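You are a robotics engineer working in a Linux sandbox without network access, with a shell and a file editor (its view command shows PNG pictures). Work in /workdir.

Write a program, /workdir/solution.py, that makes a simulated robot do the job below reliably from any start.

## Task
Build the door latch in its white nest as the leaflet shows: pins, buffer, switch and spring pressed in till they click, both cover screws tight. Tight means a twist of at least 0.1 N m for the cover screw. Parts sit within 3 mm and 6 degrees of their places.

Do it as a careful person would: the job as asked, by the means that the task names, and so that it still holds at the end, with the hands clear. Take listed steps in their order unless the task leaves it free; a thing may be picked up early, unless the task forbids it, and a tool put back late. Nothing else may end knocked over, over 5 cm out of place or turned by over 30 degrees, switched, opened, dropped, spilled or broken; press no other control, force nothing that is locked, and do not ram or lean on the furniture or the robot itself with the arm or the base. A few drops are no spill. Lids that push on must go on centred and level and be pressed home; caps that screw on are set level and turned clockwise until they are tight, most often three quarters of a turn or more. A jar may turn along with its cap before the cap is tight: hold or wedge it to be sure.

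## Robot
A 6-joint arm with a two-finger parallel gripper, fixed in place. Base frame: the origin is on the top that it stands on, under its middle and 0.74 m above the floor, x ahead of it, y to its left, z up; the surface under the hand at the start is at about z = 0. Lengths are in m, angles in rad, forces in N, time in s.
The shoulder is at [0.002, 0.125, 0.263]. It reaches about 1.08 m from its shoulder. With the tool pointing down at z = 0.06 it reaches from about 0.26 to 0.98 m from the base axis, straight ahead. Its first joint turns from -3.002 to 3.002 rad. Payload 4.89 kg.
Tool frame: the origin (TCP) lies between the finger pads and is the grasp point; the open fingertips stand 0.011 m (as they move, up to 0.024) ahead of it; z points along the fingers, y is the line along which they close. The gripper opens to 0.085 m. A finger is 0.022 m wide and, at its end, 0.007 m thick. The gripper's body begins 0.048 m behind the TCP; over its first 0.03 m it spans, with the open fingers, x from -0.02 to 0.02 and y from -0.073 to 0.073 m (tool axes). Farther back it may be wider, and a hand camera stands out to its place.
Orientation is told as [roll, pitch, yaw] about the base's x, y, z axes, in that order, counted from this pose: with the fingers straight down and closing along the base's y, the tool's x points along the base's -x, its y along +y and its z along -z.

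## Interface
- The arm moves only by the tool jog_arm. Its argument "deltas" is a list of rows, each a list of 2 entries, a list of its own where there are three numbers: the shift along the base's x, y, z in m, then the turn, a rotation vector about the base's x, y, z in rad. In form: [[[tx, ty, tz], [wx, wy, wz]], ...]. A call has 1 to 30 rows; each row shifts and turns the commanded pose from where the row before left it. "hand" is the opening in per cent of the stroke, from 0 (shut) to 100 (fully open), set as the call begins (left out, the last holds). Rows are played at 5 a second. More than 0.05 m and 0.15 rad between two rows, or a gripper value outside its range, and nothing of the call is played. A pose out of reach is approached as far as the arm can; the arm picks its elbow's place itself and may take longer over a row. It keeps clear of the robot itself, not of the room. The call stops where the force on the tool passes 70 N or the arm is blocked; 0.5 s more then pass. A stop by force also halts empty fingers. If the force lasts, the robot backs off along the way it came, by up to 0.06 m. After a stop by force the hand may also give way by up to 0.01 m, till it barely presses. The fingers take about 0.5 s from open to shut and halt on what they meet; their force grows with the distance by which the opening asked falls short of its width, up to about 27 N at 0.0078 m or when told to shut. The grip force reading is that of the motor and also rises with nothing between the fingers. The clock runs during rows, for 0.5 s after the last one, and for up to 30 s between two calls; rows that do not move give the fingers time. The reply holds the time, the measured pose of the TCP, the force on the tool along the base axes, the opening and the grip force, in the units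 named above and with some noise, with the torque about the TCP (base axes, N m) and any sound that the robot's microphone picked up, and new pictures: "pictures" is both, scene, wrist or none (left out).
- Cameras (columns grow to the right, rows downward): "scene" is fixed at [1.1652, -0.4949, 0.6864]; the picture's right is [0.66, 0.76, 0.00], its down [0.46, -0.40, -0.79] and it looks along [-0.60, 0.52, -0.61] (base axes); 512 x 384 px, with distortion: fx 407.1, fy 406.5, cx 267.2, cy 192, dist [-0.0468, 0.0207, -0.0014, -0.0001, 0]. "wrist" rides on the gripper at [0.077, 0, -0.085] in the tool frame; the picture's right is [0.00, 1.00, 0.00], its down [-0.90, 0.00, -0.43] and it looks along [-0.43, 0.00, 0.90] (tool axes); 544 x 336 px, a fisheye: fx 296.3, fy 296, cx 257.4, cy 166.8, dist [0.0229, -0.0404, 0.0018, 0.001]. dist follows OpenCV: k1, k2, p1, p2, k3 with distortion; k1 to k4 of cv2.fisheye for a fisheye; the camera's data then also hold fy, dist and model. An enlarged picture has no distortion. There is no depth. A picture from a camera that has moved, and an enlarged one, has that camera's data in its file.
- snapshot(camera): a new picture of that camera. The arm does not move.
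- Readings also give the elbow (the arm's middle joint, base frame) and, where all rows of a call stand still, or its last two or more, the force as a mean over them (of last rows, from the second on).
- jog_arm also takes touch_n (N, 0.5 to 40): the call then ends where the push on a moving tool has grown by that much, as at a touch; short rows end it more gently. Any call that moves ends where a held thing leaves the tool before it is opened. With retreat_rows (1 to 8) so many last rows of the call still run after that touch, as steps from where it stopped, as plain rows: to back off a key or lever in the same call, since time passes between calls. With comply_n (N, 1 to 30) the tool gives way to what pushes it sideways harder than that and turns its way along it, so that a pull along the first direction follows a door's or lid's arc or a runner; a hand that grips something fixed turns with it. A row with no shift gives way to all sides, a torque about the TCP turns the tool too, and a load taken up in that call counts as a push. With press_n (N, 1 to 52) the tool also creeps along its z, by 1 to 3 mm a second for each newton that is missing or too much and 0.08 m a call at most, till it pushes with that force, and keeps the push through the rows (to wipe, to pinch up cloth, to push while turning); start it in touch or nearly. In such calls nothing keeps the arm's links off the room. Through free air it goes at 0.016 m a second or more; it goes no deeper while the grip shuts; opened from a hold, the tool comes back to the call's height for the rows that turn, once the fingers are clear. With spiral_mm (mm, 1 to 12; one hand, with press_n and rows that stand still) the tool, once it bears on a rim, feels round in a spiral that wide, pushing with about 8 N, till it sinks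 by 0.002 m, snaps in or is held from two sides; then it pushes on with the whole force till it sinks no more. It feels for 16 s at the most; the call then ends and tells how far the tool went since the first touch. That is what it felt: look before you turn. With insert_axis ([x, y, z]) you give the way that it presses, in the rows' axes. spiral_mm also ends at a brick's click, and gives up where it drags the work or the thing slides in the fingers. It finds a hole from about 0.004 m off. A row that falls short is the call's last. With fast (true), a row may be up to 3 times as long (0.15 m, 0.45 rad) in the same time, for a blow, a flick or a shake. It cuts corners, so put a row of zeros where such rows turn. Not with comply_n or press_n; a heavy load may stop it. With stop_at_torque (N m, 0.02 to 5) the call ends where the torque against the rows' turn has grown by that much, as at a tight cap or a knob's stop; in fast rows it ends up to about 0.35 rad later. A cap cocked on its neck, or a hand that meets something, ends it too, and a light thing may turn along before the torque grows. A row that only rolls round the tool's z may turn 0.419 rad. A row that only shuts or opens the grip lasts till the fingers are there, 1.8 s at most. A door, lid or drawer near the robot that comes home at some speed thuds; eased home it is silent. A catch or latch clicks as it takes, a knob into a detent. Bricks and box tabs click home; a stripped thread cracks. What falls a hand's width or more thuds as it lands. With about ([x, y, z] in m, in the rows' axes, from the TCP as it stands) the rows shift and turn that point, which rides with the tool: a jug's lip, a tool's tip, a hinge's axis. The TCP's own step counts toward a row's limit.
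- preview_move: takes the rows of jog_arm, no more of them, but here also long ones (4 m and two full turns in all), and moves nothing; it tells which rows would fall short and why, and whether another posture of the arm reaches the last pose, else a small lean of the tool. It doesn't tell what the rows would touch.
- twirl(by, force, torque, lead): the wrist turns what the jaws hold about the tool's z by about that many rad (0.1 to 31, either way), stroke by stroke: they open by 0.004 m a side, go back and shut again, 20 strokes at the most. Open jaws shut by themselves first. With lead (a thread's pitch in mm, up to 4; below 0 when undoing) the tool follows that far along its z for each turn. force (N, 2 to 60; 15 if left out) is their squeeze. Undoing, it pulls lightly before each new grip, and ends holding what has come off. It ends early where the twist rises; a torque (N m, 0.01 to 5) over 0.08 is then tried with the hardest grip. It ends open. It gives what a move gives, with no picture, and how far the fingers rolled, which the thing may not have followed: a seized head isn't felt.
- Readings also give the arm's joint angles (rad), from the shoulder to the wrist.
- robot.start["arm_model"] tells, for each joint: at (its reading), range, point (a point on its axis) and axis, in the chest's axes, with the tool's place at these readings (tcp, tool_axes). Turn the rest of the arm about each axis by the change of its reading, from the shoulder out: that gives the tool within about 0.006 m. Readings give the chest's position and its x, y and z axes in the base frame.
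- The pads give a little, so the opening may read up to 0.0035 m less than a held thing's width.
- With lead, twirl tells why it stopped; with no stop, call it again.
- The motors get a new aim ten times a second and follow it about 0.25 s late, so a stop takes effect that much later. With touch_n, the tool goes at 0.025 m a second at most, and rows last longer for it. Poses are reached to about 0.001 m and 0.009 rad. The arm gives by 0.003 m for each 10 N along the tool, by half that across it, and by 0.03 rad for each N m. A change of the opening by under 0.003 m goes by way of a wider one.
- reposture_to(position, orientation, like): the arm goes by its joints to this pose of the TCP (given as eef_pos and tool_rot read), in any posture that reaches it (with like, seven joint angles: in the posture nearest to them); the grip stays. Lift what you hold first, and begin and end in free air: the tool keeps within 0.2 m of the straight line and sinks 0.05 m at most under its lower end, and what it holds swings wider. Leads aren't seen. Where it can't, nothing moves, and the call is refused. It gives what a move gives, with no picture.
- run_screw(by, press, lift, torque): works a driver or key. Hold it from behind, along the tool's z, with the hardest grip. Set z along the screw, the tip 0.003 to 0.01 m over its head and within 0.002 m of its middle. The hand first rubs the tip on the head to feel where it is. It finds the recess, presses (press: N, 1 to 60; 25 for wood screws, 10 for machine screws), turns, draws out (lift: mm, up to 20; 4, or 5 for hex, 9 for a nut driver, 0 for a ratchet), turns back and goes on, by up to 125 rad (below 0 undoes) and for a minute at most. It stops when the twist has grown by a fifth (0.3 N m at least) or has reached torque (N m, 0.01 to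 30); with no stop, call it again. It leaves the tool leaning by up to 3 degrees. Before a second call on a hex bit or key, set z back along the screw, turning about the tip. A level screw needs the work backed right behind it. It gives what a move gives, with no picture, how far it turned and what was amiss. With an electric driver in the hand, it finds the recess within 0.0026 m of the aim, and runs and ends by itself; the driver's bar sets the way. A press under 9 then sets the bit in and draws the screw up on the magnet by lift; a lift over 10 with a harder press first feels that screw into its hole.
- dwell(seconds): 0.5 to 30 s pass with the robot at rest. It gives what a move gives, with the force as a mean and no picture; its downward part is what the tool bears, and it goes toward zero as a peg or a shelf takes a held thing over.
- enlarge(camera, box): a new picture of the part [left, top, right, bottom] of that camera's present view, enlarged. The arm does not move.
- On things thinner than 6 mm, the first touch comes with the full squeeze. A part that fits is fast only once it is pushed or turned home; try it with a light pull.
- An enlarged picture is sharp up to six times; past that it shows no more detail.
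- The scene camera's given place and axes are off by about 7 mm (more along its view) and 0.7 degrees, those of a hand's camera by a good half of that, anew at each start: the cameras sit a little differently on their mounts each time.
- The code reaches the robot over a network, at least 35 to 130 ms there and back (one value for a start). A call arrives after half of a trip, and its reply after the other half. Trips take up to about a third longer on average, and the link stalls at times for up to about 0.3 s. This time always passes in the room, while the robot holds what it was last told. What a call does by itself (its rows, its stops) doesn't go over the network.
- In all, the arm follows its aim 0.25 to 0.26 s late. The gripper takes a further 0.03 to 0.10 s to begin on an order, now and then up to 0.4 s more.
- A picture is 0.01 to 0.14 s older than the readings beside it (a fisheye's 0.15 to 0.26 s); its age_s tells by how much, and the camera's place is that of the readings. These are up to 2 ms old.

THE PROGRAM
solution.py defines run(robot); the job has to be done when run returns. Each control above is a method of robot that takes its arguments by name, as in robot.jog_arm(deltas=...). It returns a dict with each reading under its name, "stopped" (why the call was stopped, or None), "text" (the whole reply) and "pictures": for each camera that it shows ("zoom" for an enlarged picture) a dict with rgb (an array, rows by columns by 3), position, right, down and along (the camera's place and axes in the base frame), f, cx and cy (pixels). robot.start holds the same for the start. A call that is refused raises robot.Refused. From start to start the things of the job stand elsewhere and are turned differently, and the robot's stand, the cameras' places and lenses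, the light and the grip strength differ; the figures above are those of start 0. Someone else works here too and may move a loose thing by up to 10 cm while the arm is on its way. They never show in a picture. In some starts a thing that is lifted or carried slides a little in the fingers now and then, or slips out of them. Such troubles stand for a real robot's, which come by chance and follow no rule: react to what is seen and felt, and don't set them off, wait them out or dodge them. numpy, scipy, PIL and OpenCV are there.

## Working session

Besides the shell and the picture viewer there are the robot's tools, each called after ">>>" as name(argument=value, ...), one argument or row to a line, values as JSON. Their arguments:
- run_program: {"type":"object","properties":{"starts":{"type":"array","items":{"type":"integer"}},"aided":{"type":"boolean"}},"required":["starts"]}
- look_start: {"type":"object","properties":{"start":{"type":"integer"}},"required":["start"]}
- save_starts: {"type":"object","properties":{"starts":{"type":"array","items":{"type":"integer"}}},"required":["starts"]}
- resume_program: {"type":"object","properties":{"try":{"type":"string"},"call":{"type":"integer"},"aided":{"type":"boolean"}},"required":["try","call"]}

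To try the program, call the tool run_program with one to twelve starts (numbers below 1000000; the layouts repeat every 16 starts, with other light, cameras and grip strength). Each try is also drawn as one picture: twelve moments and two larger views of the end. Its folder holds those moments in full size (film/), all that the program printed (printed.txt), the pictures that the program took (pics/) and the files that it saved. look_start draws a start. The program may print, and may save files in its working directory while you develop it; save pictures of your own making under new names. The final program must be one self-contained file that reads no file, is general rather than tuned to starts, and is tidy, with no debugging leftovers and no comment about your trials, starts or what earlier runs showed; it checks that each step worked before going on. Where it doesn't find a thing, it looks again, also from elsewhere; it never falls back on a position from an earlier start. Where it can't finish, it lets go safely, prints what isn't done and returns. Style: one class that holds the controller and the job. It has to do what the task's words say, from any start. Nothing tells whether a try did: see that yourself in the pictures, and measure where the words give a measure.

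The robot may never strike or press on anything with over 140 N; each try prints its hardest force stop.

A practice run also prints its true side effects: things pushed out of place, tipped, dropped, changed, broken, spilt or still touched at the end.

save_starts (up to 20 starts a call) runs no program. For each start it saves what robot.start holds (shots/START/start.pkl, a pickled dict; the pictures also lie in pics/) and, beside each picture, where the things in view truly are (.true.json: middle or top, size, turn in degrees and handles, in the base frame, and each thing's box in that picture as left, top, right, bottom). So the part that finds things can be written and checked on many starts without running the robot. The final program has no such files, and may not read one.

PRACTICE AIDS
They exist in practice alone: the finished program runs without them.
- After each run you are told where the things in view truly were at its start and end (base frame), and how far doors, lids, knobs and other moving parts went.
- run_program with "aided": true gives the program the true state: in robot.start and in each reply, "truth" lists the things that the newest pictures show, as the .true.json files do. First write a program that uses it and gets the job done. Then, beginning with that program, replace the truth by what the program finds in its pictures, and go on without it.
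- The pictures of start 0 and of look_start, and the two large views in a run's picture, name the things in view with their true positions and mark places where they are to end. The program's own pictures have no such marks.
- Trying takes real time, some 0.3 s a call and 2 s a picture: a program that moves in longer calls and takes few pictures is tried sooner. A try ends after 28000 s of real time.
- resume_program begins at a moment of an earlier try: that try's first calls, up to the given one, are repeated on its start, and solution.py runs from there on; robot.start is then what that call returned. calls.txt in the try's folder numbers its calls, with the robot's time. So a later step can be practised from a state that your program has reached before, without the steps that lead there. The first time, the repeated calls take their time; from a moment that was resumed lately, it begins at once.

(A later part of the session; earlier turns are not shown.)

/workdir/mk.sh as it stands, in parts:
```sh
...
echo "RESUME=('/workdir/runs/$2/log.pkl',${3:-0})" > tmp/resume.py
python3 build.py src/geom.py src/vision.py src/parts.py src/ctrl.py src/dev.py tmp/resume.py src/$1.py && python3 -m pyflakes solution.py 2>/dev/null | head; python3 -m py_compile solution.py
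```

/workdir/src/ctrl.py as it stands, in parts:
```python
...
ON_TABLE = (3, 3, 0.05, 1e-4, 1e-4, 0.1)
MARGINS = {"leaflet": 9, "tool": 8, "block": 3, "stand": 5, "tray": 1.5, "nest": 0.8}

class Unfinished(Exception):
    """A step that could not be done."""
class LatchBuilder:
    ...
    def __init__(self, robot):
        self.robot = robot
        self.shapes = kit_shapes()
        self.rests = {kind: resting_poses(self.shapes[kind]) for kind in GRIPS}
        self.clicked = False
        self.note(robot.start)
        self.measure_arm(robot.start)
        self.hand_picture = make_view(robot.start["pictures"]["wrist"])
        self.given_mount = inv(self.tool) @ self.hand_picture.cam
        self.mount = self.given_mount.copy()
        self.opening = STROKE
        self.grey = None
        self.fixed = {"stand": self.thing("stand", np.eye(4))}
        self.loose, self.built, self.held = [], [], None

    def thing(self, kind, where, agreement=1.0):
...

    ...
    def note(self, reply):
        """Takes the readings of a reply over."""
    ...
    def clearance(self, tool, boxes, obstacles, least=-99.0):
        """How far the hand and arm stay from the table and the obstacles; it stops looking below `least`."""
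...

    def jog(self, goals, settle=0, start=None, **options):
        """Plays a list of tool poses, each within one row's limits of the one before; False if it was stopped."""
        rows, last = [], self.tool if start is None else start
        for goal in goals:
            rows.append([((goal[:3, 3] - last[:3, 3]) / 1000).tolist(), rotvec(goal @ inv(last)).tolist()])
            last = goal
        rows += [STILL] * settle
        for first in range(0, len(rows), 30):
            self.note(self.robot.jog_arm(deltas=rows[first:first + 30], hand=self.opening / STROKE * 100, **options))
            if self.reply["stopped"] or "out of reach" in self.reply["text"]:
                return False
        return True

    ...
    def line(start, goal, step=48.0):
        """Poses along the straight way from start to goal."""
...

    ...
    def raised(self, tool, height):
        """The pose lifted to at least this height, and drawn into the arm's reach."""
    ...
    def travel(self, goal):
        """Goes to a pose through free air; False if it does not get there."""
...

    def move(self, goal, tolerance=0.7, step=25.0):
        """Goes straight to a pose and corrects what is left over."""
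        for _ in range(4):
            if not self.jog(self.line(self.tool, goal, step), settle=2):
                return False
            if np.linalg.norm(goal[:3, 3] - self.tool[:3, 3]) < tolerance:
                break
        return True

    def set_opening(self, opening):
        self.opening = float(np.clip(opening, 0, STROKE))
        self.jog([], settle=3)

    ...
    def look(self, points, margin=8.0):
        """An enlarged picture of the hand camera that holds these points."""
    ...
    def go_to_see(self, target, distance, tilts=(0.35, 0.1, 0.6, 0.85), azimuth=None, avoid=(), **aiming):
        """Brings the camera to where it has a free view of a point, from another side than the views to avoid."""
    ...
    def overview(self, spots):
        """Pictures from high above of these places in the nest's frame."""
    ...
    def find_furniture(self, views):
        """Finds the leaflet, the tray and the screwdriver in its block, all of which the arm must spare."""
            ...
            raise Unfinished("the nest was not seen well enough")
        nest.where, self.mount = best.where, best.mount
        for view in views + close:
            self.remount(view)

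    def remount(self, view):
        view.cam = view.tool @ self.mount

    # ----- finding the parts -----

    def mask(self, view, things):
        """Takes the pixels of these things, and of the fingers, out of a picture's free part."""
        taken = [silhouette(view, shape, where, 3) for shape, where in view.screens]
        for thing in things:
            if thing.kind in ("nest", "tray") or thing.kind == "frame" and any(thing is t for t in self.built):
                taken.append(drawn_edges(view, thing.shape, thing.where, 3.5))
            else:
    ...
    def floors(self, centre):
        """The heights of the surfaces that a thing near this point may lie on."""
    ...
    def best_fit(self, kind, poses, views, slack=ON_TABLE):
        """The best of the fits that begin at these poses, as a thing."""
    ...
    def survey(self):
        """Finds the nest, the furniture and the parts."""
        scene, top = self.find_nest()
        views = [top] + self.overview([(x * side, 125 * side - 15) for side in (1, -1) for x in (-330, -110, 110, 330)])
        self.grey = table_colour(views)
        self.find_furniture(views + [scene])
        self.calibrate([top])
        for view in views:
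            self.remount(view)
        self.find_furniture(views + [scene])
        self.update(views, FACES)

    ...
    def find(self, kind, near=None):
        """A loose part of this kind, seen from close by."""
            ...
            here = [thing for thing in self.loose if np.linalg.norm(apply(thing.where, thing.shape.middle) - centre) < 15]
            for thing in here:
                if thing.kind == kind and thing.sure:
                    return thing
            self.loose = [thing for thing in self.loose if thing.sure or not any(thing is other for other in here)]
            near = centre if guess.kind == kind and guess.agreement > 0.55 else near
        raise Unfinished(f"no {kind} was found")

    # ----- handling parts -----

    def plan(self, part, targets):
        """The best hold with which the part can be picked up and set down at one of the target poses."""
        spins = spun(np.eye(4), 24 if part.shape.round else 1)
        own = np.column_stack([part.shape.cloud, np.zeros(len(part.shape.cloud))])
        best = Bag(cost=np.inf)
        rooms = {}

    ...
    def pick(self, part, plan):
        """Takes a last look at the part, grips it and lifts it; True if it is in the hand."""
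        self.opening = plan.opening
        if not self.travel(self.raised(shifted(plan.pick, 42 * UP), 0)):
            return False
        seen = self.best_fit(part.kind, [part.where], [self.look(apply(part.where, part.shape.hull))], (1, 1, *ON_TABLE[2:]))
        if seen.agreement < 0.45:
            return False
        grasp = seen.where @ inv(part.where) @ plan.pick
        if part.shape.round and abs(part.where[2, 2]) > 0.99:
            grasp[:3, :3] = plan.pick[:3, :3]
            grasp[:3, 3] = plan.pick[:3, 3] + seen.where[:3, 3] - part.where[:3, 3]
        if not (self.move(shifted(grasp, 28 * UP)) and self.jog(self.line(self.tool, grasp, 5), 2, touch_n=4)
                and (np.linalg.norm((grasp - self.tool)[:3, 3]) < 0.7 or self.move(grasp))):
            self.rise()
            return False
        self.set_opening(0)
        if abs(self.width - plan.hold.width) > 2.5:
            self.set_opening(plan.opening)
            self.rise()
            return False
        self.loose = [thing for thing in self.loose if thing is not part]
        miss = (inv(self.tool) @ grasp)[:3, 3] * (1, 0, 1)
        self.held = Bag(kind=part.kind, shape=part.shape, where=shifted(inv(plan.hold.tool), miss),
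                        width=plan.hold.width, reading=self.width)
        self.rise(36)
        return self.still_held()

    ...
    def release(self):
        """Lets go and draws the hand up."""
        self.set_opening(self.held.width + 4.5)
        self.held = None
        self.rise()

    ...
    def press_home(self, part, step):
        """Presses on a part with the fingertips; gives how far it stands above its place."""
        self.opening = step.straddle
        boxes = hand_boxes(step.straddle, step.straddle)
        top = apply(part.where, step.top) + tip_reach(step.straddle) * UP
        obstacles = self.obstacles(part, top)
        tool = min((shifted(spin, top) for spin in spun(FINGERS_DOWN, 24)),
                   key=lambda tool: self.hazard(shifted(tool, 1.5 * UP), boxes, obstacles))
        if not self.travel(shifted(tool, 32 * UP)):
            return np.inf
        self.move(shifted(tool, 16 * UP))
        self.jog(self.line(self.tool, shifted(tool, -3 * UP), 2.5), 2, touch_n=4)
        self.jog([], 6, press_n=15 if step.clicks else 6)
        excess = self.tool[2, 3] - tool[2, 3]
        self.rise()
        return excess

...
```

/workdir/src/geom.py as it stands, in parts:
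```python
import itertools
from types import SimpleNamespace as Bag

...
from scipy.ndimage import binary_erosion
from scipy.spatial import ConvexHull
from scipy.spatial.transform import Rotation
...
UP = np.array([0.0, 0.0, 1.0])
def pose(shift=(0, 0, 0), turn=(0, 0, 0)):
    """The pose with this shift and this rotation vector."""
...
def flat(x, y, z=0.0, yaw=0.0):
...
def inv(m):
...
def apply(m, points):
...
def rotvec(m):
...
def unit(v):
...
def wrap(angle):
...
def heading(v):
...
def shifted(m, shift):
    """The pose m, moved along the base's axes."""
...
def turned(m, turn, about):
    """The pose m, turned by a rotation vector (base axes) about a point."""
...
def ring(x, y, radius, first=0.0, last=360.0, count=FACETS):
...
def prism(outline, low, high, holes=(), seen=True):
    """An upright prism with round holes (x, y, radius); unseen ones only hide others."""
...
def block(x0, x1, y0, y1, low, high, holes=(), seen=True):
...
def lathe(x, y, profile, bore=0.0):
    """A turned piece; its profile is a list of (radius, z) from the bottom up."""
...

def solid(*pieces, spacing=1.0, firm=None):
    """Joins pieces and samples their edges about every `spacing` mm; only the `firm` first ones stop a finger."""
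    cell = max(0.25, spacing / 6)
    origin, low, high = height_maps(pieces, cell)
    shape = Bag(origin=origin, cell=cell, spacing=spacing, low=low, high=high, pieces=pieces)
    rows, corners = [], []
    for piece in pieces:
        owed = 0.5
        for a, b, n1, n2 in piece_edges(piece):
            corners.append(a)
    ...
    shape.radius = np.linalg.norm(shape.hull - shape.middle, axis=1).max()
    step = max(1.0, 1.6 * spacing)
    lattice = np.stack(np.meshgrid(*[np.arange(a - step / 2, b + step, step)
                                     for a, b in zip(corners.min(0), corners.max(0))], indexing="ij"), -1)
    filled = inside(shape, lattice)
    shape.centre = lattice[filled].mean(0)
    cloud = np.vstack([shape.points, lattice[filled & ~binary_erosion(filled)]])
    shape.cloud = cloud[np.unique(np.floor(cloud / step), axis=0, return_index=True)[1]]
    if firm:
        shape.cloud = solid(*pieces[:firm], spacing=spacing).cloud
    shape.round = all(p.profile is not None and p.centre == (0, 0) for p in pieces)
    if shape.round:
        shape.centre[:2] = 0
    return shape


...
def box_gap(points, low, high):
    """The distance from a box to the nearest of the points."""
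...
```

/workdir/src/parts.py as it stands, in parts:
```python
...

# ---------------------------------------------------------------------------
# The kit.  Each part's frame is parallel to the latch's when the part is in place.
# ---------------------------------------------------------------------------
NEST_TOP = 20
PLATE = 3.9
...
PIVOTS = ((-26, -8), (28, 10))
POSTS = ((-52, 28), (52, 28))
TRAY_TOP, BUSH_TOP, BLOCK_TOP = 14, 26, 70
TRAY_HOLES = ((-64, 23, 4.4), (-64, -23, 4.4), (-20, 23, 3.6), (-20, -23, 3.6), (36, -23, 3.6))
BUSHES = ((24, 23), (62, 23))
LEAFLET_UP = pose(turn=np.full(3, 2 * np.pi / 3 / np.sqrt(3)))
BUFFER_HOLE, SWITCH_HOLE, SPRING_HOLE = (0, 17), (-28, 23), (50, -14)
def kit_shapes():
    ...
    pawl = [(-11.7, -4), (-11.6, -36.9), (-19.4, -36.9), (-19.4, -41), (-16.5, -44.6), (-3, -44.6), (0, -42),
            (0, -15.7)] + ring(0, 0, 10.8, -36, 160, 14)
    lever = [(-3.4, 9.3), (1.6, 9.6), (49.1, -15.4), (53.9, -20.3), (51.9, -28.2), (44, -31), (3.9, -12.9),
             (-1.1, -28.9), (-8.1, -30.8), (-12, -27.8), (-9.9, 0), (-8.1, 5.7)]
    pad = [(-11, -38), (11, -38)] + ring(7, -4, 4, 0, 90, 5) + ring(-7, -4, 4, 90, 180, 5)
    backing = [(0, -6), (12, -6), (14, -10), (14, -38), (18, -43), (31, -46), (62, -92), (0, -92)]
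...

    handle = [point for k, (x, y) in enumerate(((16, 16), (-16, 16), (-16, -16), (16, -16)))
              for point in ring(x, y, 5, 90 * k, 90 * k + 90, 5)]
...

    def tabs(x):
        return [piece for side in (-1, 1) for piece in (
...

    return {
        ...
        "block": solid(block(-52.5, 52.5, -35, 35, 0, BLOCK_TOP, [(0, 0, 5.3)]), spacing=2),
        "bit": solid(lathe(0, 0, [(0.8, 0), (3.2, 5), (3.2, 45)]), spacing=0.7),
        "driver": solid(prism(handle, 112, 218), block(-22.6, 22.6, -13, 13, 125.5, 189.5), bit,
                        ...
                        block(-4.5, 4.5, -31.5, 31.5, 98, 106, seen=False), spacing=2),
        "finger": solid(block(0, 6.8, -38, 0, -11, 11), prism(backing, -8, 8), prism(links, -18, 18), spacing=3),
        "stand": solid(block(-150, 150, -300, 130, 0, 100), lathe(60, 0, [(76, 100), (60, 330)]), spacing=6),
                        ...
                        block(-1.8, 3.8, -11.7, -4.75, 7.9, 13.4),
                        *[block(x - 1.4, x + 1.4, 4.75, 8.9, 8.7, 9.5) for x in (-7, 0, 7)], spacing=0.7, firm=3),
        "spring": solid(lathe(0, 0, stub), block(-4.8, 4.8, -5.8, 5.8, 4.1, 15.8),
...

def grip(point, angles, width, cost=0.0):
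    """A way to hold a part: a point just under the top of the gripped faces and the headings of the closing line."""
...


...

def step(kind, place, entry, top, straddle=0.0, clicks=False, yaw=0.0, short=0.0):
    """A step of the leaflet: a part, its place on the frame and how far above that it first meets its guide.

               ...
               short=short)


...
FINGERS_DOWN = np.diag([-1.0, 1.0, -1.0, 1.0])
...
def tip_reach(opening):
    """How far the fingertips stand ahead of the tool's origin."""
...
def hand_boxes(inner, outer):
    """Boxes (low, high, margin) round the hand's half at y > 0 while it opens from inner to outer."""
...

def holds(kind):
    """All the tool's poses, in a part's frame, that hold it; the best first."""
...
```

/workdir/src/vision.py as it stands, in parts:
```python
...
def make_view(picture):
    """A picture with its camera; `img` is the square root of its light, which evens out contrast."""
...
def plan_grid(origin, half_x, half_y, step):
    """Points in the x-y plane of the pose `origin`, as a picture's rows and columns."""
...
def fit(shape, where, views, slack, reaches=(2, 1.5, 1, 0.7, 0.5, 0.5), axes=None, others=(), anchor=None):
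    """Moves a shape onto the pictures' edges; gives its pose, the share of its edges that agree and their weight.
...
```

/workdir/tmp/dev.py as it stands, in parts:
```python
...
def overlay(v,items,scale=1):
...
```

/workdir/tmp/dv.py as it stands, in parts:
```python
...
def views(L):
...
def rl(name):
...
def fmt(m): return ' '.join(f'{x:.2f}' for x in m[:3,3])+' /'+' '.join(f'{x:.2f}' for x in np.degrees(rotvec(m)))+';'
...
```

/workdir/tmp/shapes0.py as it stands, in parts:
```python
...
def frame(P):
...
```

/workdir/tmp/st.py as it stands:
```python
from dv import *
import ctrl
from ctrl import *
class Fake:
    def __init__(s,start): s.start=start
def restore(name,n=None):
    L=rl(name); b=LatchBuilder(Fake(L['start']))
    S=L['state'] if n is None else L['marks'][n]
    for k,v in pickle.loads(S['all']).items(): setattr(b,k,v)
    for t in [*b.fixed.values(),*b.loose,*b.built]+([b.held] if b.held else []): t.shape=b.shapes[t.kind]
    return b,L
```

```bash
cd /workdir && cat > tmp/t3.py <<'E'
from st import *
L=rl('021'); V=[v for v in views(L) if v.tag=='driver']
S=kit_shapes(); B=flat(722.4,413.59,0,np.radians(161.8))
def mk(p):
    h=21;r=7; c=h-r
    handle=[q for k,(x,y) in enumerate(((c,c),(-c,c),(-c,-c),(c,-c))) for q in ring(x,y,r,90*k,90*k+90,6)]
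    a,b=p['c'],p['cw']
    cross=[apply(flat(0,0,0,k*np.pi/2),(x,y,0))[:2] for k in range(4) for x,y in ((a,-b),(a,b),(b,b))]
    return solid(prism(handle,86,p['z1'],seen=False),block(-p['px'],p['px'],-p['py'],p['py'],p['p0'],p['p1']),lathe(0,0,[(0.8,0),(3.2,5),(3.2,86)]),
      prism(cross,p['z1'],p['z1']+0.3),block(-4.5,4.5,-31.5,31.5,98,106,seen=False),spacing=1.5)
p=dict(z1=220,px=22.6,py=13,p0=125.5,p1=189.5,c=5,cw=1.1)
w=B@flat(0,0,6)
def ev(p):
    return fit(mk(p),w,V,(0.7,0.7,1e-3,0.01,0.01,0.02),(2,1.5,1),others=[(S['block'],B)])
best=ev(p); w=best.where
for it in range(2):
  for k in p:
    for d in ((0.6,-0.6)):
        while True:
            q=dict(p); q[k]+=d/(1+it); f=ev(q)
            if f.agreement>best.agreement+0.002: p,best=q,f
            else: break
  w=best.where; print(p,best.agreement,fmt(w))
ims=[overlay(v,[(mk(p),w)],2,r=8)[300:1088,300:850] for v in V[0:4:3]+V[2:3]]
cv2.imwrite('tmp/a.png',np.hstack(ims)[...,::-1])
E
python3 tmp/t3.py
```

```text
{'z1': 220.6, 'px': 21.4, 'py': 12.4, 'p0': 125.5, 'p1': 189.5, 'c': 3.2, 'cw': 1.1} 0.6800660343278068 721.28 411.65 6.01 /0.43 0.68 162.77;
{'z1': 220.6, 'px': 21.099999999999998, 'py': 13.000000000000002, 'p0': 125.5, 'p1': 189.5, 'c': 1.1000000000000008, 'cw': 0.5} 0.8946958128174088 721.82 413.00 6.00 /0.13 -0.26 162.07;
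```

```bash
cd /workdir && cat > tmp/t3.py <<'E'
from st import *
S=kit_shapes(); ims=[]
for run in ('022','027','030','032'):
    V=[v for v in views(rl(run)) if v.held]
    for v in V[:2]:
        w=v.tool@v.held[1]
        f=fit(S['bit'],w,[v],(3,3,0.1,0.01,0.01,1e-3),(3,2,1.5,1,0.7))
        print(run,v.n,fmt(w),fmt(f.where),round(f.agreement,2),[t['pivot'] for t in v.truth if 'shaft' in t['name']])
        ims.append(cv2.resize(np.hstack([v.rgb[:,172:372],overlay(v,[(S['bit'],f.where)])[:,172:372]]),None,fx=0.9,fy=0.9))
cv2.imwrite('tmp/a.png',np.vstack([np.hstack(ims[:4]),np.hstack(ims[4:8])])[...,::-1])
E
python3 tmp/t3.py
```

```text
022 409 722.29 413.37 87.50 /0.55 -0.17 -18.10; 723.37 413.24 87.52 /0.04 -2.40 -18.09; 0.91 [[0.722, 0.413, 0.087]]
022 414 449.06 297.11 76.19 /-0.17 -0.17 14.90; 449.97 297.55 76.21 /-0.06 -2.42 14.90; 0.86 [[0.449, 0.297, 0.076]]
027 411 722.52 412.37 90.10 /0.35 -0.24 -18.14; 723.18 412.62 90.11 /-1.20 -0.83 -18.13; 0.48 [[0.722, 0.412, 0.09]]
027 416 447.61 297.81 76.31 /-0.35 0.24 -75.52; 448.21 297.39 76.32 /-1.89 0.53 -75.52; 0.5 [[0.447, 0.298, 0.076]]
030 12 722.36 413.93 5.90 /0.41 -0.06 -18.15; 722.58 412.17 5.90 /-1.24 0.13 -18.15; 0.33 [[0.722, 0.413, 0.006]]
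030 17 788.22 121.61 36.10 /0.18 0.15 -28.70; 789.12 121.30 36.11 /-0.15 -0.09 -28.70; 0.93 [[0.788, 0.121, 0.036]]
032 472 449.12 298.91 52.10 /0.29 -0.56 63.86; 448.87 299.05 52.12 /-0.63 -1.95 63.86; 0.49 [[0.448, 0.298, 0.052]]
032 476 447.81 297.37 47.70 /0.03 -0.17 -80.07; 448.43 297.34 47.71 /-1.47 0.07 -80.06; 0.5 [[0.448, 0.298, 0.047]]
```

View /workdir/tmp/a.png

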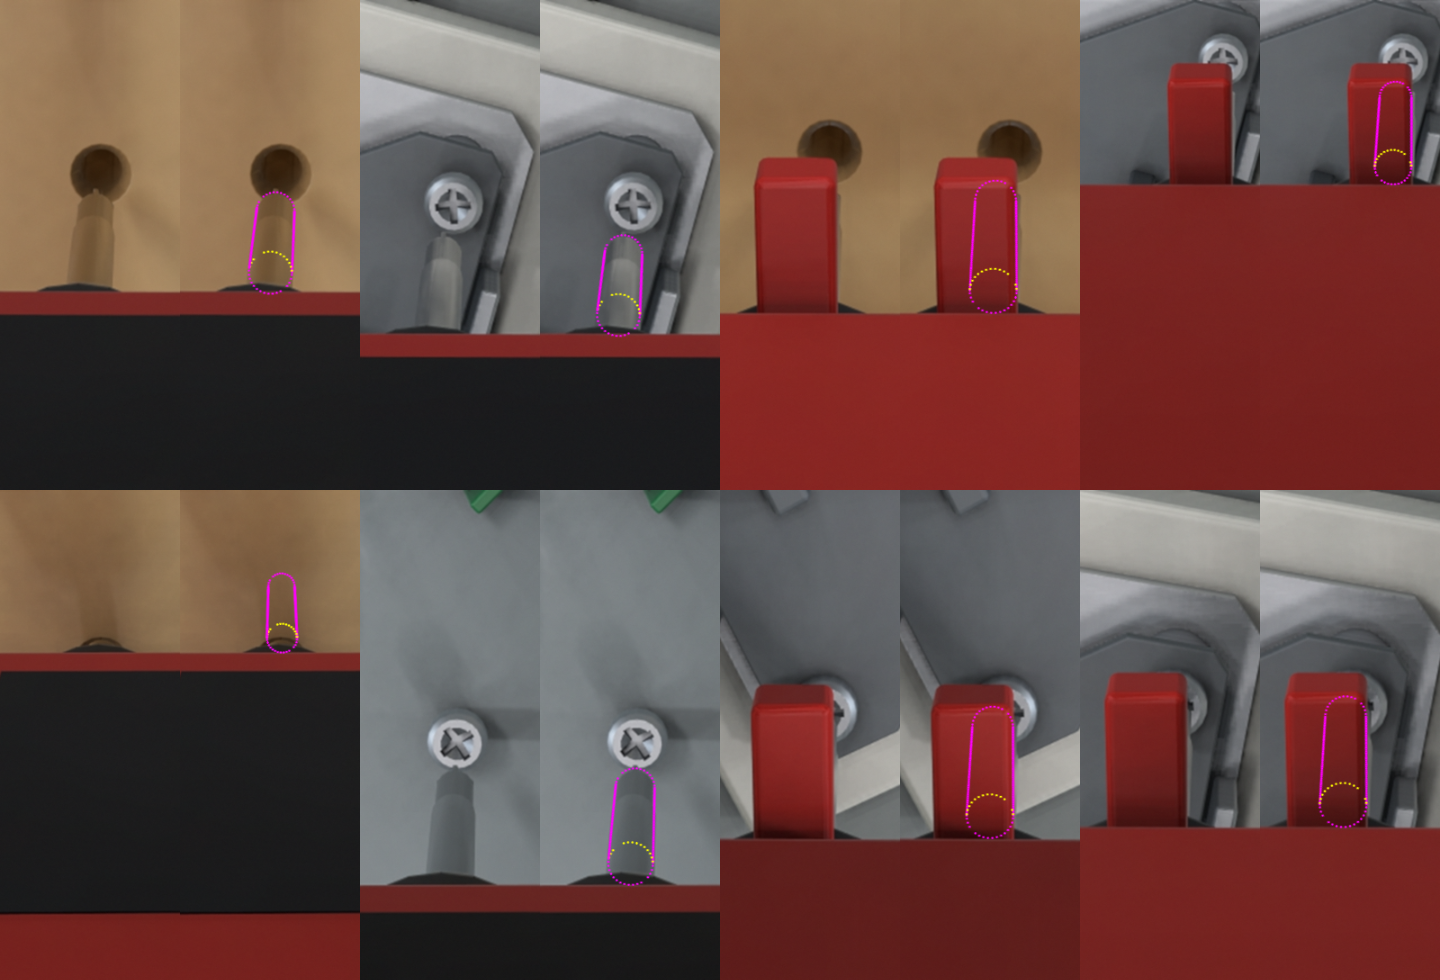

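```bash
cd /workdir && cat > tmp/t3.py <<'E'
from st import *
S=kit_shapes(); ims=[]
def mk(p):
    return solid(block(-p['h'],p['h'],-p['h'],p['h'],p['z0'],220,seen=False),block(-p['px'],p['px'],-p['py'],p['py'],p['p0'],p['p1']),
       lathe(0,0,[(0.5,0),(p['r0'],p['a']),(p['r0'],p['b']),(p['r1'],p['b']+0.5),(p['r1'],p['c'])]),block(-4.5,4.5,-31.5,31.5,98,106,seen=False),spacing=1.5)
p=dict(h=20.5,z0=110,px=21.3,py=13,p0=125.5,p1=189.5,r0=2.7,a=4,b=13,r1=3.2,c=45)
V=[v for run in ('022','030') for v in views(rl(run)) if v.held]
V=[v for v in V if v.n!=12]
print([v.n for v in V])
def ev(p):
    sh=mk(p); return np.mean([fit(sh,v.tool@v.held[1],[v],(.3,.3,0.1,0.002,0.002,1e-3),(1.5,1,0.7)).agreement for v in V])
best=ev(p)
for k in ('p0','px','r0','a','r1','b'):
    for d in (0.3,-0.3):
        while True:
            q=dict(p); q[k]+=d*(3 if k in('p0','b') else 1); f=ev(q)
            if f>best+0.002: p,best=q,f
            else: break
print(p,best); sh=mk(p)
for v in V:
    w=v.tool@v.held[1]; f=fit(sh,w,[v],(2,.5,2,0.005,0.03,0.01),(3,2,1.5,1,0.7),v.tool); print(fmt(inv(w)@f.where),f.agreement)
    ims.append(overlay(v,[(sh,w)]))
cv2.imwrite('tmp/a.png',np.hstack(ims[:3])[...,::-1])
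E
python3 tmp/t3.py
```

```text
[409, 414, 17, 22]
{'h': 20.5, 'z0': 110, 'px': 21.3, 'py': 13, 'p0': 123.69999999999999, 'p1': 189.5, 'r0': 2.7, 'a': 4, 'b': 13, 'r1': 3.5, 'c': 45} 0.9480209265058142
0.50 0.27 1.10 /0.06 -0.10 -0.01; 0.9577752399970504
-0.65 0.58 1.49 /0.17 0.33 0.10; 0.8820569693080841
0.41 0.21 1.22 /-0.25 -0.05 -0.19; 0.9453084097022102
0.78 0.52 1.07 /-0.15 -0.19 -0.18; 0.9416689756669496
```

```bash
cd /workdir && python3 - <<'E'
s=open('src/parts.py').read()
a=s.index('    handle = [point for k'); b=s.index('    def tabs(x):')
s=s[:a].rstrip('\n')+'\n\n'+s[b:]
a=s.index('        "bit": solid('); b=s.index('        "finger": solid(')
s=s[:a]+'''        "driver": solid(lathe(0, 0, [(0.5, 0), (2.7, 4), (2.7, 13), (3.4, 13.5), (3.4, 45)]),
                        block(-21.3, 21.3, -13, 13, 124.3, 189.5), block(-20.5, 20.5, -20.5, 20.5, 110, 220, seen=False),
                        block(-4.5, 4.5, -31.5, 31.5, 98, 106, seen=False), spacing=1.5),
'''+s[b:]
s=s.replace("TRAY_TOP, BUSH_TOP, BLOCK_TOP = 14, 26, 70","TRAY_TOP, BUSH_TOP, BLOCK_TOP = 14, 26, 70\nCOVER_TOP, HEAD_TOP, THREAD, RECESS = 25.8, 30, 6, 2.4\nTIP_IN_BLOCK = 6")
s=s.replace(', spacing=0.7, firm=3),',', spacing=0.7),')
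a=s.index('def grip(point'); b=s.index('HUES = ')
s=s[:a]+'''def grip(point, angles, width, cost=0.0, foot=None):
    """A way to hold a part: a point just under the top of the gripped faces and the headings of the closing line.

    `foot` is the height at which the same faces can be held from below."""
    return Bag(point=point, angles=np.radians(angles), width=width, cost=cost, foot=foot)


ALONG_X, ALONG_Y, ALL_ROUND = (0, 180), (90, 270), range(0, 360, 20)
GRIPS = {
    "frame": [grip((0, 40.3, 17), ALONG_Y, 3.4)] + [grip((*p, 20), ALL_ROUND, 13, 12) for p in POSTS],
    "pin": [grip((0, 0, 18), (90,), 10)],
    "buffer": [grip((0, 0, 13.5), (90,), 15, foot=6.5)],
    "switch": [grip((1, -3.5, 11.3), ALONG_Y, 16.5, 3), grip((0, 0, 12.5), ALONG_X, 21.5, foot=7)],
    "spring": [grip((0, 0, 14), ALONG_Y, 11.6, foot=7), grip((-8.3, 0, 13.5), ALONG_X, 26.2, 6, foot=7)],
    "claw": [grip((0, 0, 14.5), ALL_ROUND, 18), grip((12, -0.5, 7.5), ALONG_Y, 32.6, 2, foot=2.5)],
    "pawl": [grip((0, 0, 7.5), (-20, -12, 160, 168), 21.6, foot=2.5), grip((-5.8, -26, 7.5), ALONG_X, 11.6, 1, foot=2.5),
             grip((-5.9, -24, 13.5), ALL_ROUND, 5, 6)],
    "lever": [grip((24, -12.1, 4), (64, 244), 17.4, foot=2), grip((46, -23.2, 16), ALL_ROUND, 12, 6)],
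    "cover": [grip((-4, 17.05, 14), ALONG_Y, 5.5), grip((-4, 17.05, 14), ALONG_X, 31.6, 6)],
    "screw": [grip((0, 0, 14.5), (90,), 11), grip((0, 0, 7), (90,), 5.8, 15, foot=4)],
}
'''+s[b:]
a=s.index('def step(kind'); b=s.index('# ---------------------------------------------------------------------------\n# The hand.')
s=s[:a]+'''def step(kind, place, entry, taken, top, straddle=0.0, clicks=False, yaw=0.0):
    """A step of the leaflet: a part and its place on the frame.

    `entry` above that place it first meets its guide, and below `taken` the guide has it.
    `top` is where the fingertips, `straddle` apart, can press on it."""
    return Bag(kind=kind, seat=flat(*place, np.radians(yaw)), entry=entry, taken=taken, top=top, straddle=straddle,
               clicks=clicks)


STEPS = [
    step("frame", (0, 0, 0), 9.6, 4.5, (0, 12, PLATE)),
    *[step("pin", (*pivot, 0.2), 3.7, 2.4, (0, 0, 29.2), clicks=True) for pivot in PIVOTS],
    step("buffer", (*BUFFER_HOLE, 0.2), 3.7, 2.4, (0, 0, 17.75), clicks=True),
    step("switch", (*SWITCH_HOLE, 0.2), 3.7, 2.6, (0, 0, 16.4), clicks=True),
    step("spring", (*SPRING_HOLE, 0.2), 3.7, 2.4, (0, 0, 15.8), clicks=True),
    step("claw", (*PIVOTS[0], 6), 23.4, 12, (0, 0, 16.1), 13),
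    step("pawl", (*PIVOTS[1], 6), 23.4, 12, (0, 0, 9.85), 13, yaw=-1),
    step("lever", (*PIVOTS[1], 16), 13.4, 3.5, (0, 0, 5.75), 13),
    step("cover", (0, 0, 23), 6.4, 2.5, (-4, 17, 16.6)),
    *[step("screw", (*post, 14 + THREAD), 5.8, 1.5, (0, 0, 16)) for post in POSTS],
]

'''+s[b:]
a=s.index('def holds(kind)')
s=s[:a]+'''def hold_at(point, angle, width, pitch, depth, side=0.0, cost=0.0):
    """The tool's pose, in a thing's frame, with its fingertips `depth` past a point and `side` beside it."""
    tail = pose(turn=(0, pitch, 0)) @ FINGERS_DOWN @ pose((side, 0, depth - tip_reach(width)))
    return Bag(tool=flat(*point, angle - np.pi / 2) @ tail, width=width, cost=cost, short=0.0, spare=4.5)


def holds(kind):
    """All the ways to hold a part, the best first."""
    found = []
    for grip, pitch, depth, side in itertools.product(
            GRIPS[kind], np.radians((0, 10, -10, 20, -20, 30, -30, 45, -45, 60, -60, 70, -70)),
            (9, 7, 5, 4, 3, 2, 1.2, 0.5), (0, 4, -4, 8, -8)):
        cost = grip.cost + 8 * abs(pitch) + 4 * np.exp(-depth / 2.5) + (side / 6) ** 2
        for angle in grip.angles:
            found.append(hold_at(grip.point, angle, grip.width, pitch, depth, side, cost))
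            if grip.foot:
                found.append(hold_at((*grip.point[:2], grip.foot), angle, grip.width, pitch + np.pi, depth, side, cost + 20))
    return sorted(found, key=lambda hold: hold.cost)


def switch_holds():
    """The holds that fit between the switch's neighbours: its plunger and its back between the pads' corners."""
    plunger = GRIPS["switch"][0]
    found = [hold_at(plunger.point, angle, plunger.width, np.radians(30) * sign, 0, 11 * sign)
             for angle in plunger.angles for sign in (1, -1)]
    for hold in found:
        hold.short, hold.spare = 12, 3.2
    return found


def driver_holds():
    """The ways to hold the screwdriver from behind; best are those from which the camera sees the bit."""
    return sorted((hold_at((0, 0, 192), angle, width, pitch, 22, cost=cost + 20 * abs(pitch) + (pitch < 0))
                   for angles, width, cost in ((ALONG_Y, 42, 0), (ALONG_X, 45, 6)) for angle in np.radians(angles)
                   for pitch in np.radians((0, 4, -4, 8, -8, 12, -12, 16, -16, 22, -22))), key=lambda hold: hold.cost)
'''
open('src/parts.py','w').write(s)

s=open('src/geom.py').read()
s=s.replace('''def solid(*pieces, spacing=1.0, firm=None):
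    """Joins pieces and samples their edges about every `spacing` mm; only the `firm` first ones stop a finger."""''','''def solid(*pieces, spacing=1.0):
    """Joins pieces and samples their edges about every `spacing` mm."""''')
s=s.replace('''    if firm:
        shape.cloud = solid(*pieces[:firm], spacing=spacing).cloud
''','')
open('src/geom.py','w').write(s)

s=open('src/ctrl.py').read()
a=s.index('    def move(self, goal'); b=s.index('    def set_opening(')
s=s[:a]+'''    def move(self, goal, tolerance=0.7):
        """Goes straight to a pose and corrects what is left over, on each of the base's axes."""
        for _ in range(9):
            if np.all(np.abs(goal - self.tool)[:3, 3] < tolerance) and np.linalg.norm(rotvec(goal @ inv(self.tool))) < 0.02:
                break
            if not self.jog(self.line(self.tool, goal, 25), settle=2):
                return False
        return True

    def feel(self, goal, force, step=2.5):
        """Goes gently towards a pose till it meets a force; True if it met none."""
        return self.jog(self.line(self.tool, goal, step), 2, touch_n=force)

    def press(self, force, rows=5, **options):
        self.jog([], rows, press_n=force, insert_axis=[0, 0, -1], **options)

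    def rise(self, height=40):
        self.jog(self.line(self.tool, self.raised(shifted(self.tool, height * UP), 0), 12), settle=2)

'''+s[b:]
s=s.replace('''    def jog(self, goals, settle=0, start=None, **options):''','''    def jog(self, goals, settle=0, **options):''').replace("self.tool if start is None else start","self.tool")
s=s.replace('''        self.clicked = False
        self.note(robot.start)''','''        self.clicked, self.lost_at = False, None
        self.note(robot.start)''')
a=s.index('    # ----- handling parts -----')
s=s[:a]+open('tmp/handling.py').read() if False else s[:a]
open('src/ctrl.py','w').write(s)
E
cat >> src/ctrl.py <<'E'
    # ----- taking and carrying -----

    def plan(self, part, targets, options):
        """The best of these holds with which the part can be picked up and set down at one of the target poses."""
        spins = spun(np.eye(4), 24 if part.shape.round else 1)
        own = np.column_stack([part.shape.cloud, np.zeros(len(part.shape.cloud))])
        best = Bag(cost=np.inf)
        rooms = {}

        def hazard(tool, boxes):
            key = tuple((apply(tool, (0, 0, 15))[:2] / 25).round())
            if key not in rooms:
                rooms[key] = self.obstacles(part, np.array(key) * 25)
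            return self.hazard(tool, boxes, rooms[key])

        for hold in options:
            if hold.cost > best.cost - 1:
                break
            tools = [tool for tool in (part.where @ spin @ hold.tool for spin in spins)
                     if tool[2, 2] < -0.3 and abs(tool[2, 1]) < 0.3]
            if not tools:
                continue
            local = np.column_stack([apply(inv(hold.tool), own[:, :3]), own[:, 3]])
            local[:, 1] = np.abs(local[:, 1])
            if not hold.short and any(box_gap(local, low, high) < 0.6
                                      for low, high, _ in hand_boxes(hold.width + 2, hold.width + 6)):
                continue
            cost, spare, pick = min(((hazard(tool, hand_boxes(hold.width, hold.width + spare)) + (spare < 9) * 0.6, spare, tool)
                                     for tool in tools for spare in (9, 5)), key=lambda item: item[0])
            if hold.cost + cost < best.cost:
                boxes = hand_boxes(hold.width, hold.width + hold.spare)
                more, target = min(((hazard(shifted(target, hold.short * UP) @ hold.tool, boxes), target) for target in targets),
                                   key=lambda item: item[0])
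                if hold.cost + cost + more < best.cost:
                    best = Bag(cost=hold.cost + cost + more, hold=hold, pick=pick, opening=hold.width + spare, target=target)
        return best if best.cost < np.inf else None

    def pick(self, part, plan):
        """Takes a last look at the part, grips it and lifts it; True if it is in the hand."""
        self.opening = plan.opening
        if not self.travel(self.raised(shifted(plan.pick, 42 * UP), 0)):
            return False
        seen = self.best_fit(part.kind, [part.where], [self.look(apply(part.where, part.shape.hull))], (1, 1, *ON_TABLE[2:]))
        if seen.agreement < 0.45:
            return False
        grasp = seen.where @ inv(part.where) @ plan.pick
        if part.shape.round and abs(part.where[2, 2]) > 0.99:
            grasp = shifted(plan.pick, (seen.where - part.where)[:3, 3])
        if not (self.move(shifted(grasp, 28 * UP), 1.0) and self.close_on(part.kind, grasp, plan.hold)):
            self.rise()
            return False
        self.loose = [thing for thing in self.loose if thing is not part]
        self.rise(36)
        return self.still_held()

    def close_on(self, kind, grasp, hold):
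        """Lowers the open fingers round a thing and shuts them; True if they hold something of the right width."""
        opening = self.opening
        if not (self.feel(grasp, 4, 5) and self.move(grasp, (0.7, 0.7, 0.4))):
            return False
        if hold.width > 5:
            self.set_opening(hold.width - 1.5)
        self.set_opening(0)
        if abs(self.width - hold.width) > 2.5:
            self.set_opening(opening)
            return False
        miss = (inv(self.tool) @ grasp)[:3, 3] * (1, 0, 1)
        self.held = Bag(kind=kind, shape=self.shapes[kind], where=shifted(inv(hold.tool), miss), width=hold.width,
                        spare=hold.spare, reading=self.width, origin=grasp @ inv(hold.tool))
        return True

    def still_held(self):
        """Whether the fingers still hold their thing; a part that has slipped out is looked for where it fell."""
        if self.held and self.width < self.held.reading - 1.5:
            self.lose(self.held.kind, self.tool @ self.held.where)
            self.held = None
        return self.held is not None

    def lose(self, kind, where):
        """Notes that a part must lie somewhere near or under this pose."""
        self.lost_at = where[:3, 3]
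        if kind in GRIPS:
            self.loose.append(self.thing(kind, flat(*self.lost_at[:2], self.floors(self.lost_at)[-1], heading(where[:3, 0])), 3))

    def look_at_hold(self, gauged=False):
        """Finds how the thing sits in the fingers; gives how far it has slid."""
        held = self.held
        view = self.look(apply(self.tool @ held.where, held.shape.points), 10)
        fits = []
        pads = (0, 0, tip_reach(held.width) - 5)
        tilts = np.arange(-2, 3) * min(0.14, 5 / held.shape.radius)
        for tilt, slide in [(0, 0), *itertools.product(tilts, (0,) if gauged else (-3, 0, 2, 4, 6, 9))]:
            guess = shifted(turned(held.where, (0, tilt, 0), pads), slide * -self.tool[2, :3])
            fits.append(fit(held.shape, view.tool @ guess, [view], (1, 0.3, 0.15 if gauged or not fits else 1, 0.015, 0.04, 0.015),
                            (1.5, 1, 0.7, 0.5, 0.5), view.tool))
        found = max(fits, key=lambda item: item.agreement + 0.1 * (item is fits[0]))
        if found.agreement < 0.4:
            return 0.0
        before, held.where = held.where, inv(view.tool) @ found.where
        return np.linalg.norm(apply(held.where, held.shape.hull) - apply(before, held.shape.hull), axis=1).max()

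    def carrying(self, target, height):
        """The tool's pose that holds the thing this high over its target."""
        return shifted(target, height * UP) @ inv(self.held.where)

    def height_over(self, target):
        return (self.tool @ self.held.where)[2, 3] - target[2, 3]

    def release(self):
        """Lets go and draws the hand up."""
        self.set_opening(self.held.width + self.held.spare)
        self.held = None
        self.rise()

    def set_down(self, target):
        """Sets the held part down at a pose on the table, or else on whatever is under it."""
        self.travel(self.carrying(target, 20))
        if self.still_held():
            self.feel(shifted(self.tool, -(self.height_over(target) + 4) * UP), 3)
        if self.still_held():
            self.lost_at = (self.tool @ self.held.where)[:3, 3]
            self.loose.append(self.thing(self.held.kind, self.tool @ self.held.where, 3))
            self.release()

    def free_spot(self, part):
        """A place on the table with room all round and in easy reach."""
        spots = plan_grid(self.fixed["nest"].where @ flat(0, -30), 270, 150, 30).reshape(-1, 3)
        taken = np.vstack([apply(thing.where, thing.shape.cloud[::5]) for thing in [*self.fixed.values(), *self.loose]
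                           if thing is not part])
        room = cKDTree(taken[:, :2]).query(spots[:, :2])[0]
        return spots[np.argmax(np.minimum(room, 130) - np.abs(np.linalg.norm(spots, axis=1) - 550) / 6)]

    def restage(self, part):
        """Moves a part that cannot go to its place as it lies into the open, and sets it as upright as can be."""
        spot = self.free_spot(part)
        rests, flips = self.rests[part.kind], spun(np.eye(4), 2 if part.shape.round else 1)
        for rest in rests[1:] if part.shape.round else rests:
            targets = [shifted(where, (spot - apply(where, part.shape.middle)) * (1, 1, 0)) @ flip
                       for where in spun(rest, 12) for flip in flips]
            plan = self.plan(part, targets, holds(part.kind))
            if plan:
                if self.pick(part, plan):
                    self.set_down(plan.target)
                return
        raise Unfinished(f"the {part.kind} cannot be gripped where it lies")

    # ----- building -----

    def lower(self, step, target):
        """Carries the held part over its place and feels it down; True if its guide has taken it."""
        for _ in range(3):
            if not (self.travel(self.carrying(target, step.entry + 16)) and self.still_held()):
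                return False
            if self.look_at_hold() > 2.5 + self.held.shape.radius / 40:
                return False
            self.move(self.carrying(target, step.entry + 3), (0.5, 0.5, 1.2))
            self.feel(self.carrying(target, -1.5), 3.5)
            if self.still_held() and not self.clicked and self.height_over(target) > step.taken:
                self.press(7, 3, spiral_mm=3)
            if not self.still_held():
                return False
            if self.clicked or self.height_over(target) < step.taken:
                return True
            self.rise(step.entry + 16 - self.height_over(target))
        return False

    def free_turn(self, target):
        """The held thing's poses over the longest clockwise turn about the target's axis that the hand is free to make."""
        obstacles = self.obstacles(near=target[:3, 3])
        boxes = hand_boxes(self.held.width, self.held.width + self.held.spare)
        spins = [target @ spin for spin in spun(np.eye(4), 24)][::-1]
        free = [self.clearance(self.carrying(spin, 0), boxes, obstacles) > 0.4 for spin in spins]
        runs = [list(itertools.takewhile(lambda k: free[k % 24], range(first, first + 19))) for first in range(24)]
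        return [spins[k % 24] for k in max(runs, key=len)]

    def start_thread(self, turn):
        """Turns the held screw into its thread, and tries it with a light pull; True if it has caught."""
        goals, start = [], self.tool
        for before, after in zip(turn, turn[1:]):
            goals += self.line(*(shifted(self.carrying(spin, 0), (start - self.carrying(turn[0], 0))[:3, 3])
                                 for spin in (before, after)))
        self.jog(goals, 2, press_n=3, insert_axis=[0, 0, -1])
        return self.still_held() and not self.feel(shifted(self.tool, 4 * UP), 6, 0.8) and self.still_held()

    def press_home(self, part, step):
        """Presses on a part with the fingertips; gives how far it stands above its place."""
        self.opening = step.straddle
        boxes = hand_boxes(step.straddle, step.straddle)
        top = apply(part.where, step.top) + tip_reach(step.straddle) * UP
        obstacles = self.obstacles(part, top)
        tool = max((shifted(spin, top) for spin in spun(FINGERS_DOWN, 24)),
                   key=lambda tool: min(self.clearance(tool, boxes, obstacles), 3) - np.linalg.norm(rotvec(tool @ inv(self.tool))) / 9)
        if not self.travel(shifted(tool, 32 * UP)):
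            return np.inf
        self.move(shifted(tool, 14 * UP))
        self.feel(shifted(tool, -3 * UP), 4)
        self.press(15 if step.clicks else 6, 6)
        excess = self.tool[2, 3] - tool[2, 3]
        self.rise()
        return excess

    def inspect(self, part):
        """Looks at a part that has been set in, and notes how it is turned; True if it is seen there."""
        others = [(thing.shape, thing.where) for thing in self.built if thing is not part]
        views = [self.look(apply(part.where, part.shape.hull), 8)]
        for _ in range(2):
            fits = [fit(part.shape, part.where @ flat(0, 0, 0, turn), views, (0.5, 0.5, 0.05, 1e-3, 1e-3, 0.1), others=others)
                    for turn in ((0,) if part.shape.round else (0, 0.12, -0.12))]
            found = max(fits, key=lambda item: item.agreement)
            off = inv(part.where) @ found.where
            if found.agreement > 0.5 and np.linalg.norm(off[:3, 3]) < 2:
                part.where = part.where @ flat(0, 0, 0, 0 if part.shape.round else heading(off[:3, 0]))
                return True
            if self.go_to_see(apply(part.where, part.shape.middle), 175 + part.shape.radius, (0.1, 0.35), avoid=views):
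                views = [self.look(apply(part.where, part.shape.hull), 8)]
        return False

    def set_in(self, step, target):
        """Sets the held part into its place and makes sure that it sits; True if it does."""
        self.clicked = False
        turn = self.free_turn(target) if step.kind == "screw" else []
        target = turn[0] if turn else target
        if not (self.lower(step, target) and (len(turn) < 7 or self.start_thread(turn))):
            if self.still_held():
                self.rise()
                self.set_down(self.held.origin)
            return False
        if step.clicks and step.kind != "switch" and not self.clicked:
            self.press(10)
        if not self.still_held():
            return False
        home = self.clicked if step.clicks else self.height_over(target) < 1
        part = self.thing(step.kind, shifted(target, -len(turn) / 24 * UP))
        self.release()
        self.built.append(part)
        for _ in range(2):
            home = home or abs(self.press_home(part, step)) < (0.7 if step.clicks else 1.2) or self.clicked
        seen = self.inspect(part)
        askew = abs(heading((inv(target) @ part.where)[:3, 0])) > np.radians(4)
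        if self.clicked and step.clicks or home and seen and not askew:
            return True
        self.built.pop()
        self.lose(step.kind, part.where)
        return False

    def install(self, step):
        """Does one step of the leaflet, and begins it again wherever the part gets away."""
        seat = self.fixed["nest"].where @ flat(0, 0, NEST_TOP) @ step.seat
        if step.kind == "lever":
            seat[:3, :3] = self.built[-1].where[:3, :3]
        options = switch_holds() if step.kind == "switch" else [hold for hold in holds(step.kind) if hold.tool[2, 2] < 0]
        self.lost_at = None
        for attempt in range(10):
            part = self.find(step.kind, self.lost_at)
            self.lost_at = apply(part.where, part.shape.middle)
            plan = self.plan(part, [seat @ spin for spin in spun(np.eye(4), 24 if part.shape.round else 1)], options)
            if plan is None:
                self.restage(part)
            elif self.pick(part, plan) and self.set_in(step, plan.target):
                return
            elif attempt % 3 == 2 and len(options) > 4:
                options = [hold for hold in options if np.linalg.norm(rotvec(inv(hold.tool) @ plan.hold.tool)) > 0.1]
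        raise Unfinished(f"the {step.kind} would not go in")

    # ----- the screwdriver -----

    def find_block(self):
        """Finds the screwdriver's block from close by; gives its pose."""
        for _ in range(3):
            stand, views = self.fixed.get("block") or self.fixed.get("tool"), []
            for _ in range(2 if stand else 0):
                if self.go_to_see(apply(stand.where, (0, 0, 60)), 380, (0.6, 0.4, 0.8), avoid=views):
                    views.append(self.look(apply(stand.where, self.shapes["block"].hull), 15))
            if views:
                found = fit(self.shapes["block"], stand.where, views, (4, 4, 1e-3, 1e-5, 1e-5, 0.05), (8, 6, 4, 3, 2, 1.5, 1, 1),
                            others=[(self.shapes["driver"], stand.where @ flat(0, 0, TIP_IN_BLOCK))] * (not self.held))
                if found.agreement > 0.55:
                    stand.where = found.where
                    return found.where
            self.find_furniture(self.overview(WHOLE_TABLE) + [make_view(self.robot.snapshot(camera="scene")["pictures"]["scene"])])
        raise Unfinished("the screwdriver's block was not found")

    def take_driver(self):
        """Draws the screwdriver out of its block."""
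        for _ in range(3):
            rest = self.find_block() @ flat(0, 0, TIP_IN_BLOCK)
            obstacles = self.obstacles(self.fixed["tool"], rest[:3, 3])
            cost, hold = min(((hold.cost + sum(self.hazard(shifted(rest, height * UP) @ hold.tool, hand_boxes(42, 66), obstacles)
                                               for height in (0, 72)), hold) for hold in driver_holds()), key=lambda item: item[0])
            if cost == np.inf:
                break
            self.opening = hold.width + 22
            grasp = rest @ hold.tool
            if self.travel(shifted(grasp, 70 * UP)) and self.close_on("driver", grasp, hold):
                self.held.spare = 20
                self.fixed["block"] = self.thing("block", self.fixed.pop("tool").where)
                self.jog(self.line(self.tool, shifted(self.tool, 70 * UP), 9), 2)
                self.rise(15)
                if self.still_held():
                    return
                self.fixed["tool"] = self.thing("tool", self.fixed.pop("block").where)
            self.rise(70)
        raise Unfinished("the screwdriver could not be taken")

    def return_driver(self):
        """Stands the screwdriver in its block again."""
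        rest = self.held.origin
        for attempt in range(4):
            if attempt:
                self.rise(30)
                rest = self.find_block() @ flat(0, 0, TIP_IN_BLOCK)
            if not (self.travel(self.raised(self.carrying(rest, BLOCK_TOP + 15), 0)) and self.still_held()):
                continue
            self.look_at_hold()
            self.move(self.carrying(rest, BLOCK_TOP))
            self.feel(self.carrying(rest, -4), 5, 5)
            if self.still_held() and self.height_over(rest) > 20:
                self.press(7, 3, spiral_mm=6)
                self.feel(self.carrying(rest, -4), 5, 5)
            if self.still_held() and self.height_over(rest) < 20:
                self.release()
                self.rise(30)
                self.fixed["tool"] = self.thing("tool", self.fixed.pop("block").where)
                return
        raise Unfinished("the screwdriver would not go back into its block")

    def gauge_tip(self, spot):
        """Finds where the bit's tip is, by a touch on a flat place and a look."""
        if not (self.travel(self.carrying(spot, 30)) and self.still_held()):
            raise Unfinished("the screwdriver could not be brought to the latch")
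        self.look_at_hold()
        self.move(self.carrying(spot, 12))
        self.feel(self.carrying(spot, -8), 3)
        self.press(5, 3)
        self.held.where = inv(self.tool) @ shifted(self.tool @ self.held.where, -self.height_over(spot) * UP)
        self.rise(24)
        self.look_at_hold(gauged=True)

    def twist(self):
        """The torque, in N m, with which the screw holds against the bit."""
        lever = ((self.tool @ self.held.where) - self.tool)[:3, 3] / 1000
        return self.reply["torque"][2] - np.cross(lever, self.force + self.weight * UP)[2]

    def stroke(self, turn):
        """Turns the screw that the bit bears on through these poses; True once it is tight."""
        tip, angle = (self.tool @ self.held.where)[:3, 3], np.radians(15)
        start = self.tool
        goals = [shifted(turned(start, -k * angle * UP, tip), -k / 24 * UP) for k in range(1, len(turn))]
        if self.jog(goals, 1, fast=True, stop_at_torque=0.1):
            return False
        while self.still_held() and wrap(heading((inv(turn[-1]) @ self.tool @ self.held.where)[:3, 0]) - np.pi + 0.3) > 0.5 - np.pi:
            self.jog([turned(self.tool, -0.145 * UP, (self.tool @ self.held.where)[:3, 3])], 3, press_n=12, insert_axis=[0, 0, -1])
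            if self.twist() > TIGHT:
                return True
        return False

    def drive(self, screw):
        """Runs a screw down with the bit, stroke by stroke of the wrist, till it is tight."""
        latch = self.fixed["nest"].where @ flat(0, 0, NEST_TOP)
        head = flat(*screw.where[:2, 3], latch[2, 3] + HEAD_TOP)
        inward = 16 * unit((latch - head)[:3, 3] @ latch[:3, 0] * latch[:3, 0])
        level = apply(screw.where, (0, 0, 16))[2] - head[2, 3] - RECESS
        for _ in range(3):
            turn = self.free_turn(head)
            if len(turn) < 5:
                break
            self.gauge_tip(shifted(turn[0], inward + (COVER_TOP - HEAD_TOP) * UP))
            for _ in range(300 // len(turn)):
                self.move(self.carrying(turn[0], level + 4), 1.1)
                self.press(8, 3)
                if self.still_held() and self.height_over(head) > level + 1.6:
                    self.press(8, 3, spiral_mm=3)
                if not (self.still_held() and -RECESS - 1.2 < self.height_over(head) < level + 1.6):
                    break
                tight = self.stroke(turn)
                if not self.still_held():
                    break
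                level = min(level, self.height_over(head))
                if tight:
                    self.rise(30)
                    if level > 1.3 - RECESS:
                        raise Unfinished("a screw jams before its head is down")
                    screw.where = shifted(head, -16 * UP)
                    return
                left = round(wrap(heading((inv(turn[0]) @ self.tool @ self.held.where)[:3, 0]) + 2.4) * -24 / 2 / np.pi + 9.17)
                back = [self.carrying(spin, level + 8) for spin in turn[int(np.clip(left, 0, len(turn) - 1))::-1]]
                self.jog([shifted(self.tool, 8 * UP)] * 2 + back, 1, fast=True)
            if not self.still_held():
                raise Unfinished("the screwdriver slipped out of the hand")
            self.rise(30)
        raise Unfinished("a screw could not be tightened")

    def tighten_screws(self):
        self.take_driver()
        self.weight = -self.force[2]
        for screw in self.built[-2:]:
            self.drive(screw)
        self.return_driver()

    # ----- the job -----

    def finish(self):
        """Puts away whatever is in the hand and draws the arm clear."""
        if self.still_held():
            self.rise()
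            if self.held.kind == "driver":
                self.return_driver()
            else:
                self.set_down(self.held.origin)
        self.rise(60)

    def build(self):
        jobs = [("finding the parts", self.survey),
                *[(f"setting in the {step.kind}", functools.partial(self.install, step)) for step in STEPS],
                ("tightening the screws", self.tighten_screws), ("clearing away", self.finish)]
        while jobs:
            try:
                jobs[0][1]()
            except (Unfinished, self.robot.Refused) as trouble:
                print(f"Stopped, as {trouble}. Not done: {', '.join(name for name, _ in jobs)}.")
                with contextlib.suppress(Unfinished, self.robot.Refused):
                    self.finish()
                return
            jobs.pop(0)
        print("The latch is built and both screws are tight.")
E
python3 - <<'E'
s=open('/workdir/src/geom.py').read()
s=s.replace("import itertools\n","import contextlib\nimport functools\nimport itertools\n").replace("import ConvexHull","import ConvexHull, cKDTree")
open('/workdir/src/geom.py','w').write(s)
s=open('/workdir/src/ctrl.py').read()
s=s.replace('''MARGINS = {''','''WHOLE_TABLE = [(x * side, 125 * side - 15) for side in (1, -1) for x in (-330, -110, 110, 330)]
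TIGHT = 0.22
MARGINS = {''',1)
s=s.replace("self.overview([(x * side, 125 * side - 15) for side in (1, -1) for x in (-330, -110, 110, 330)])","self.overview(WHOLE_TABLE)")
open('/workdir/src/ctrl.py','w').write(s)
E
```

```text
(no output)
```

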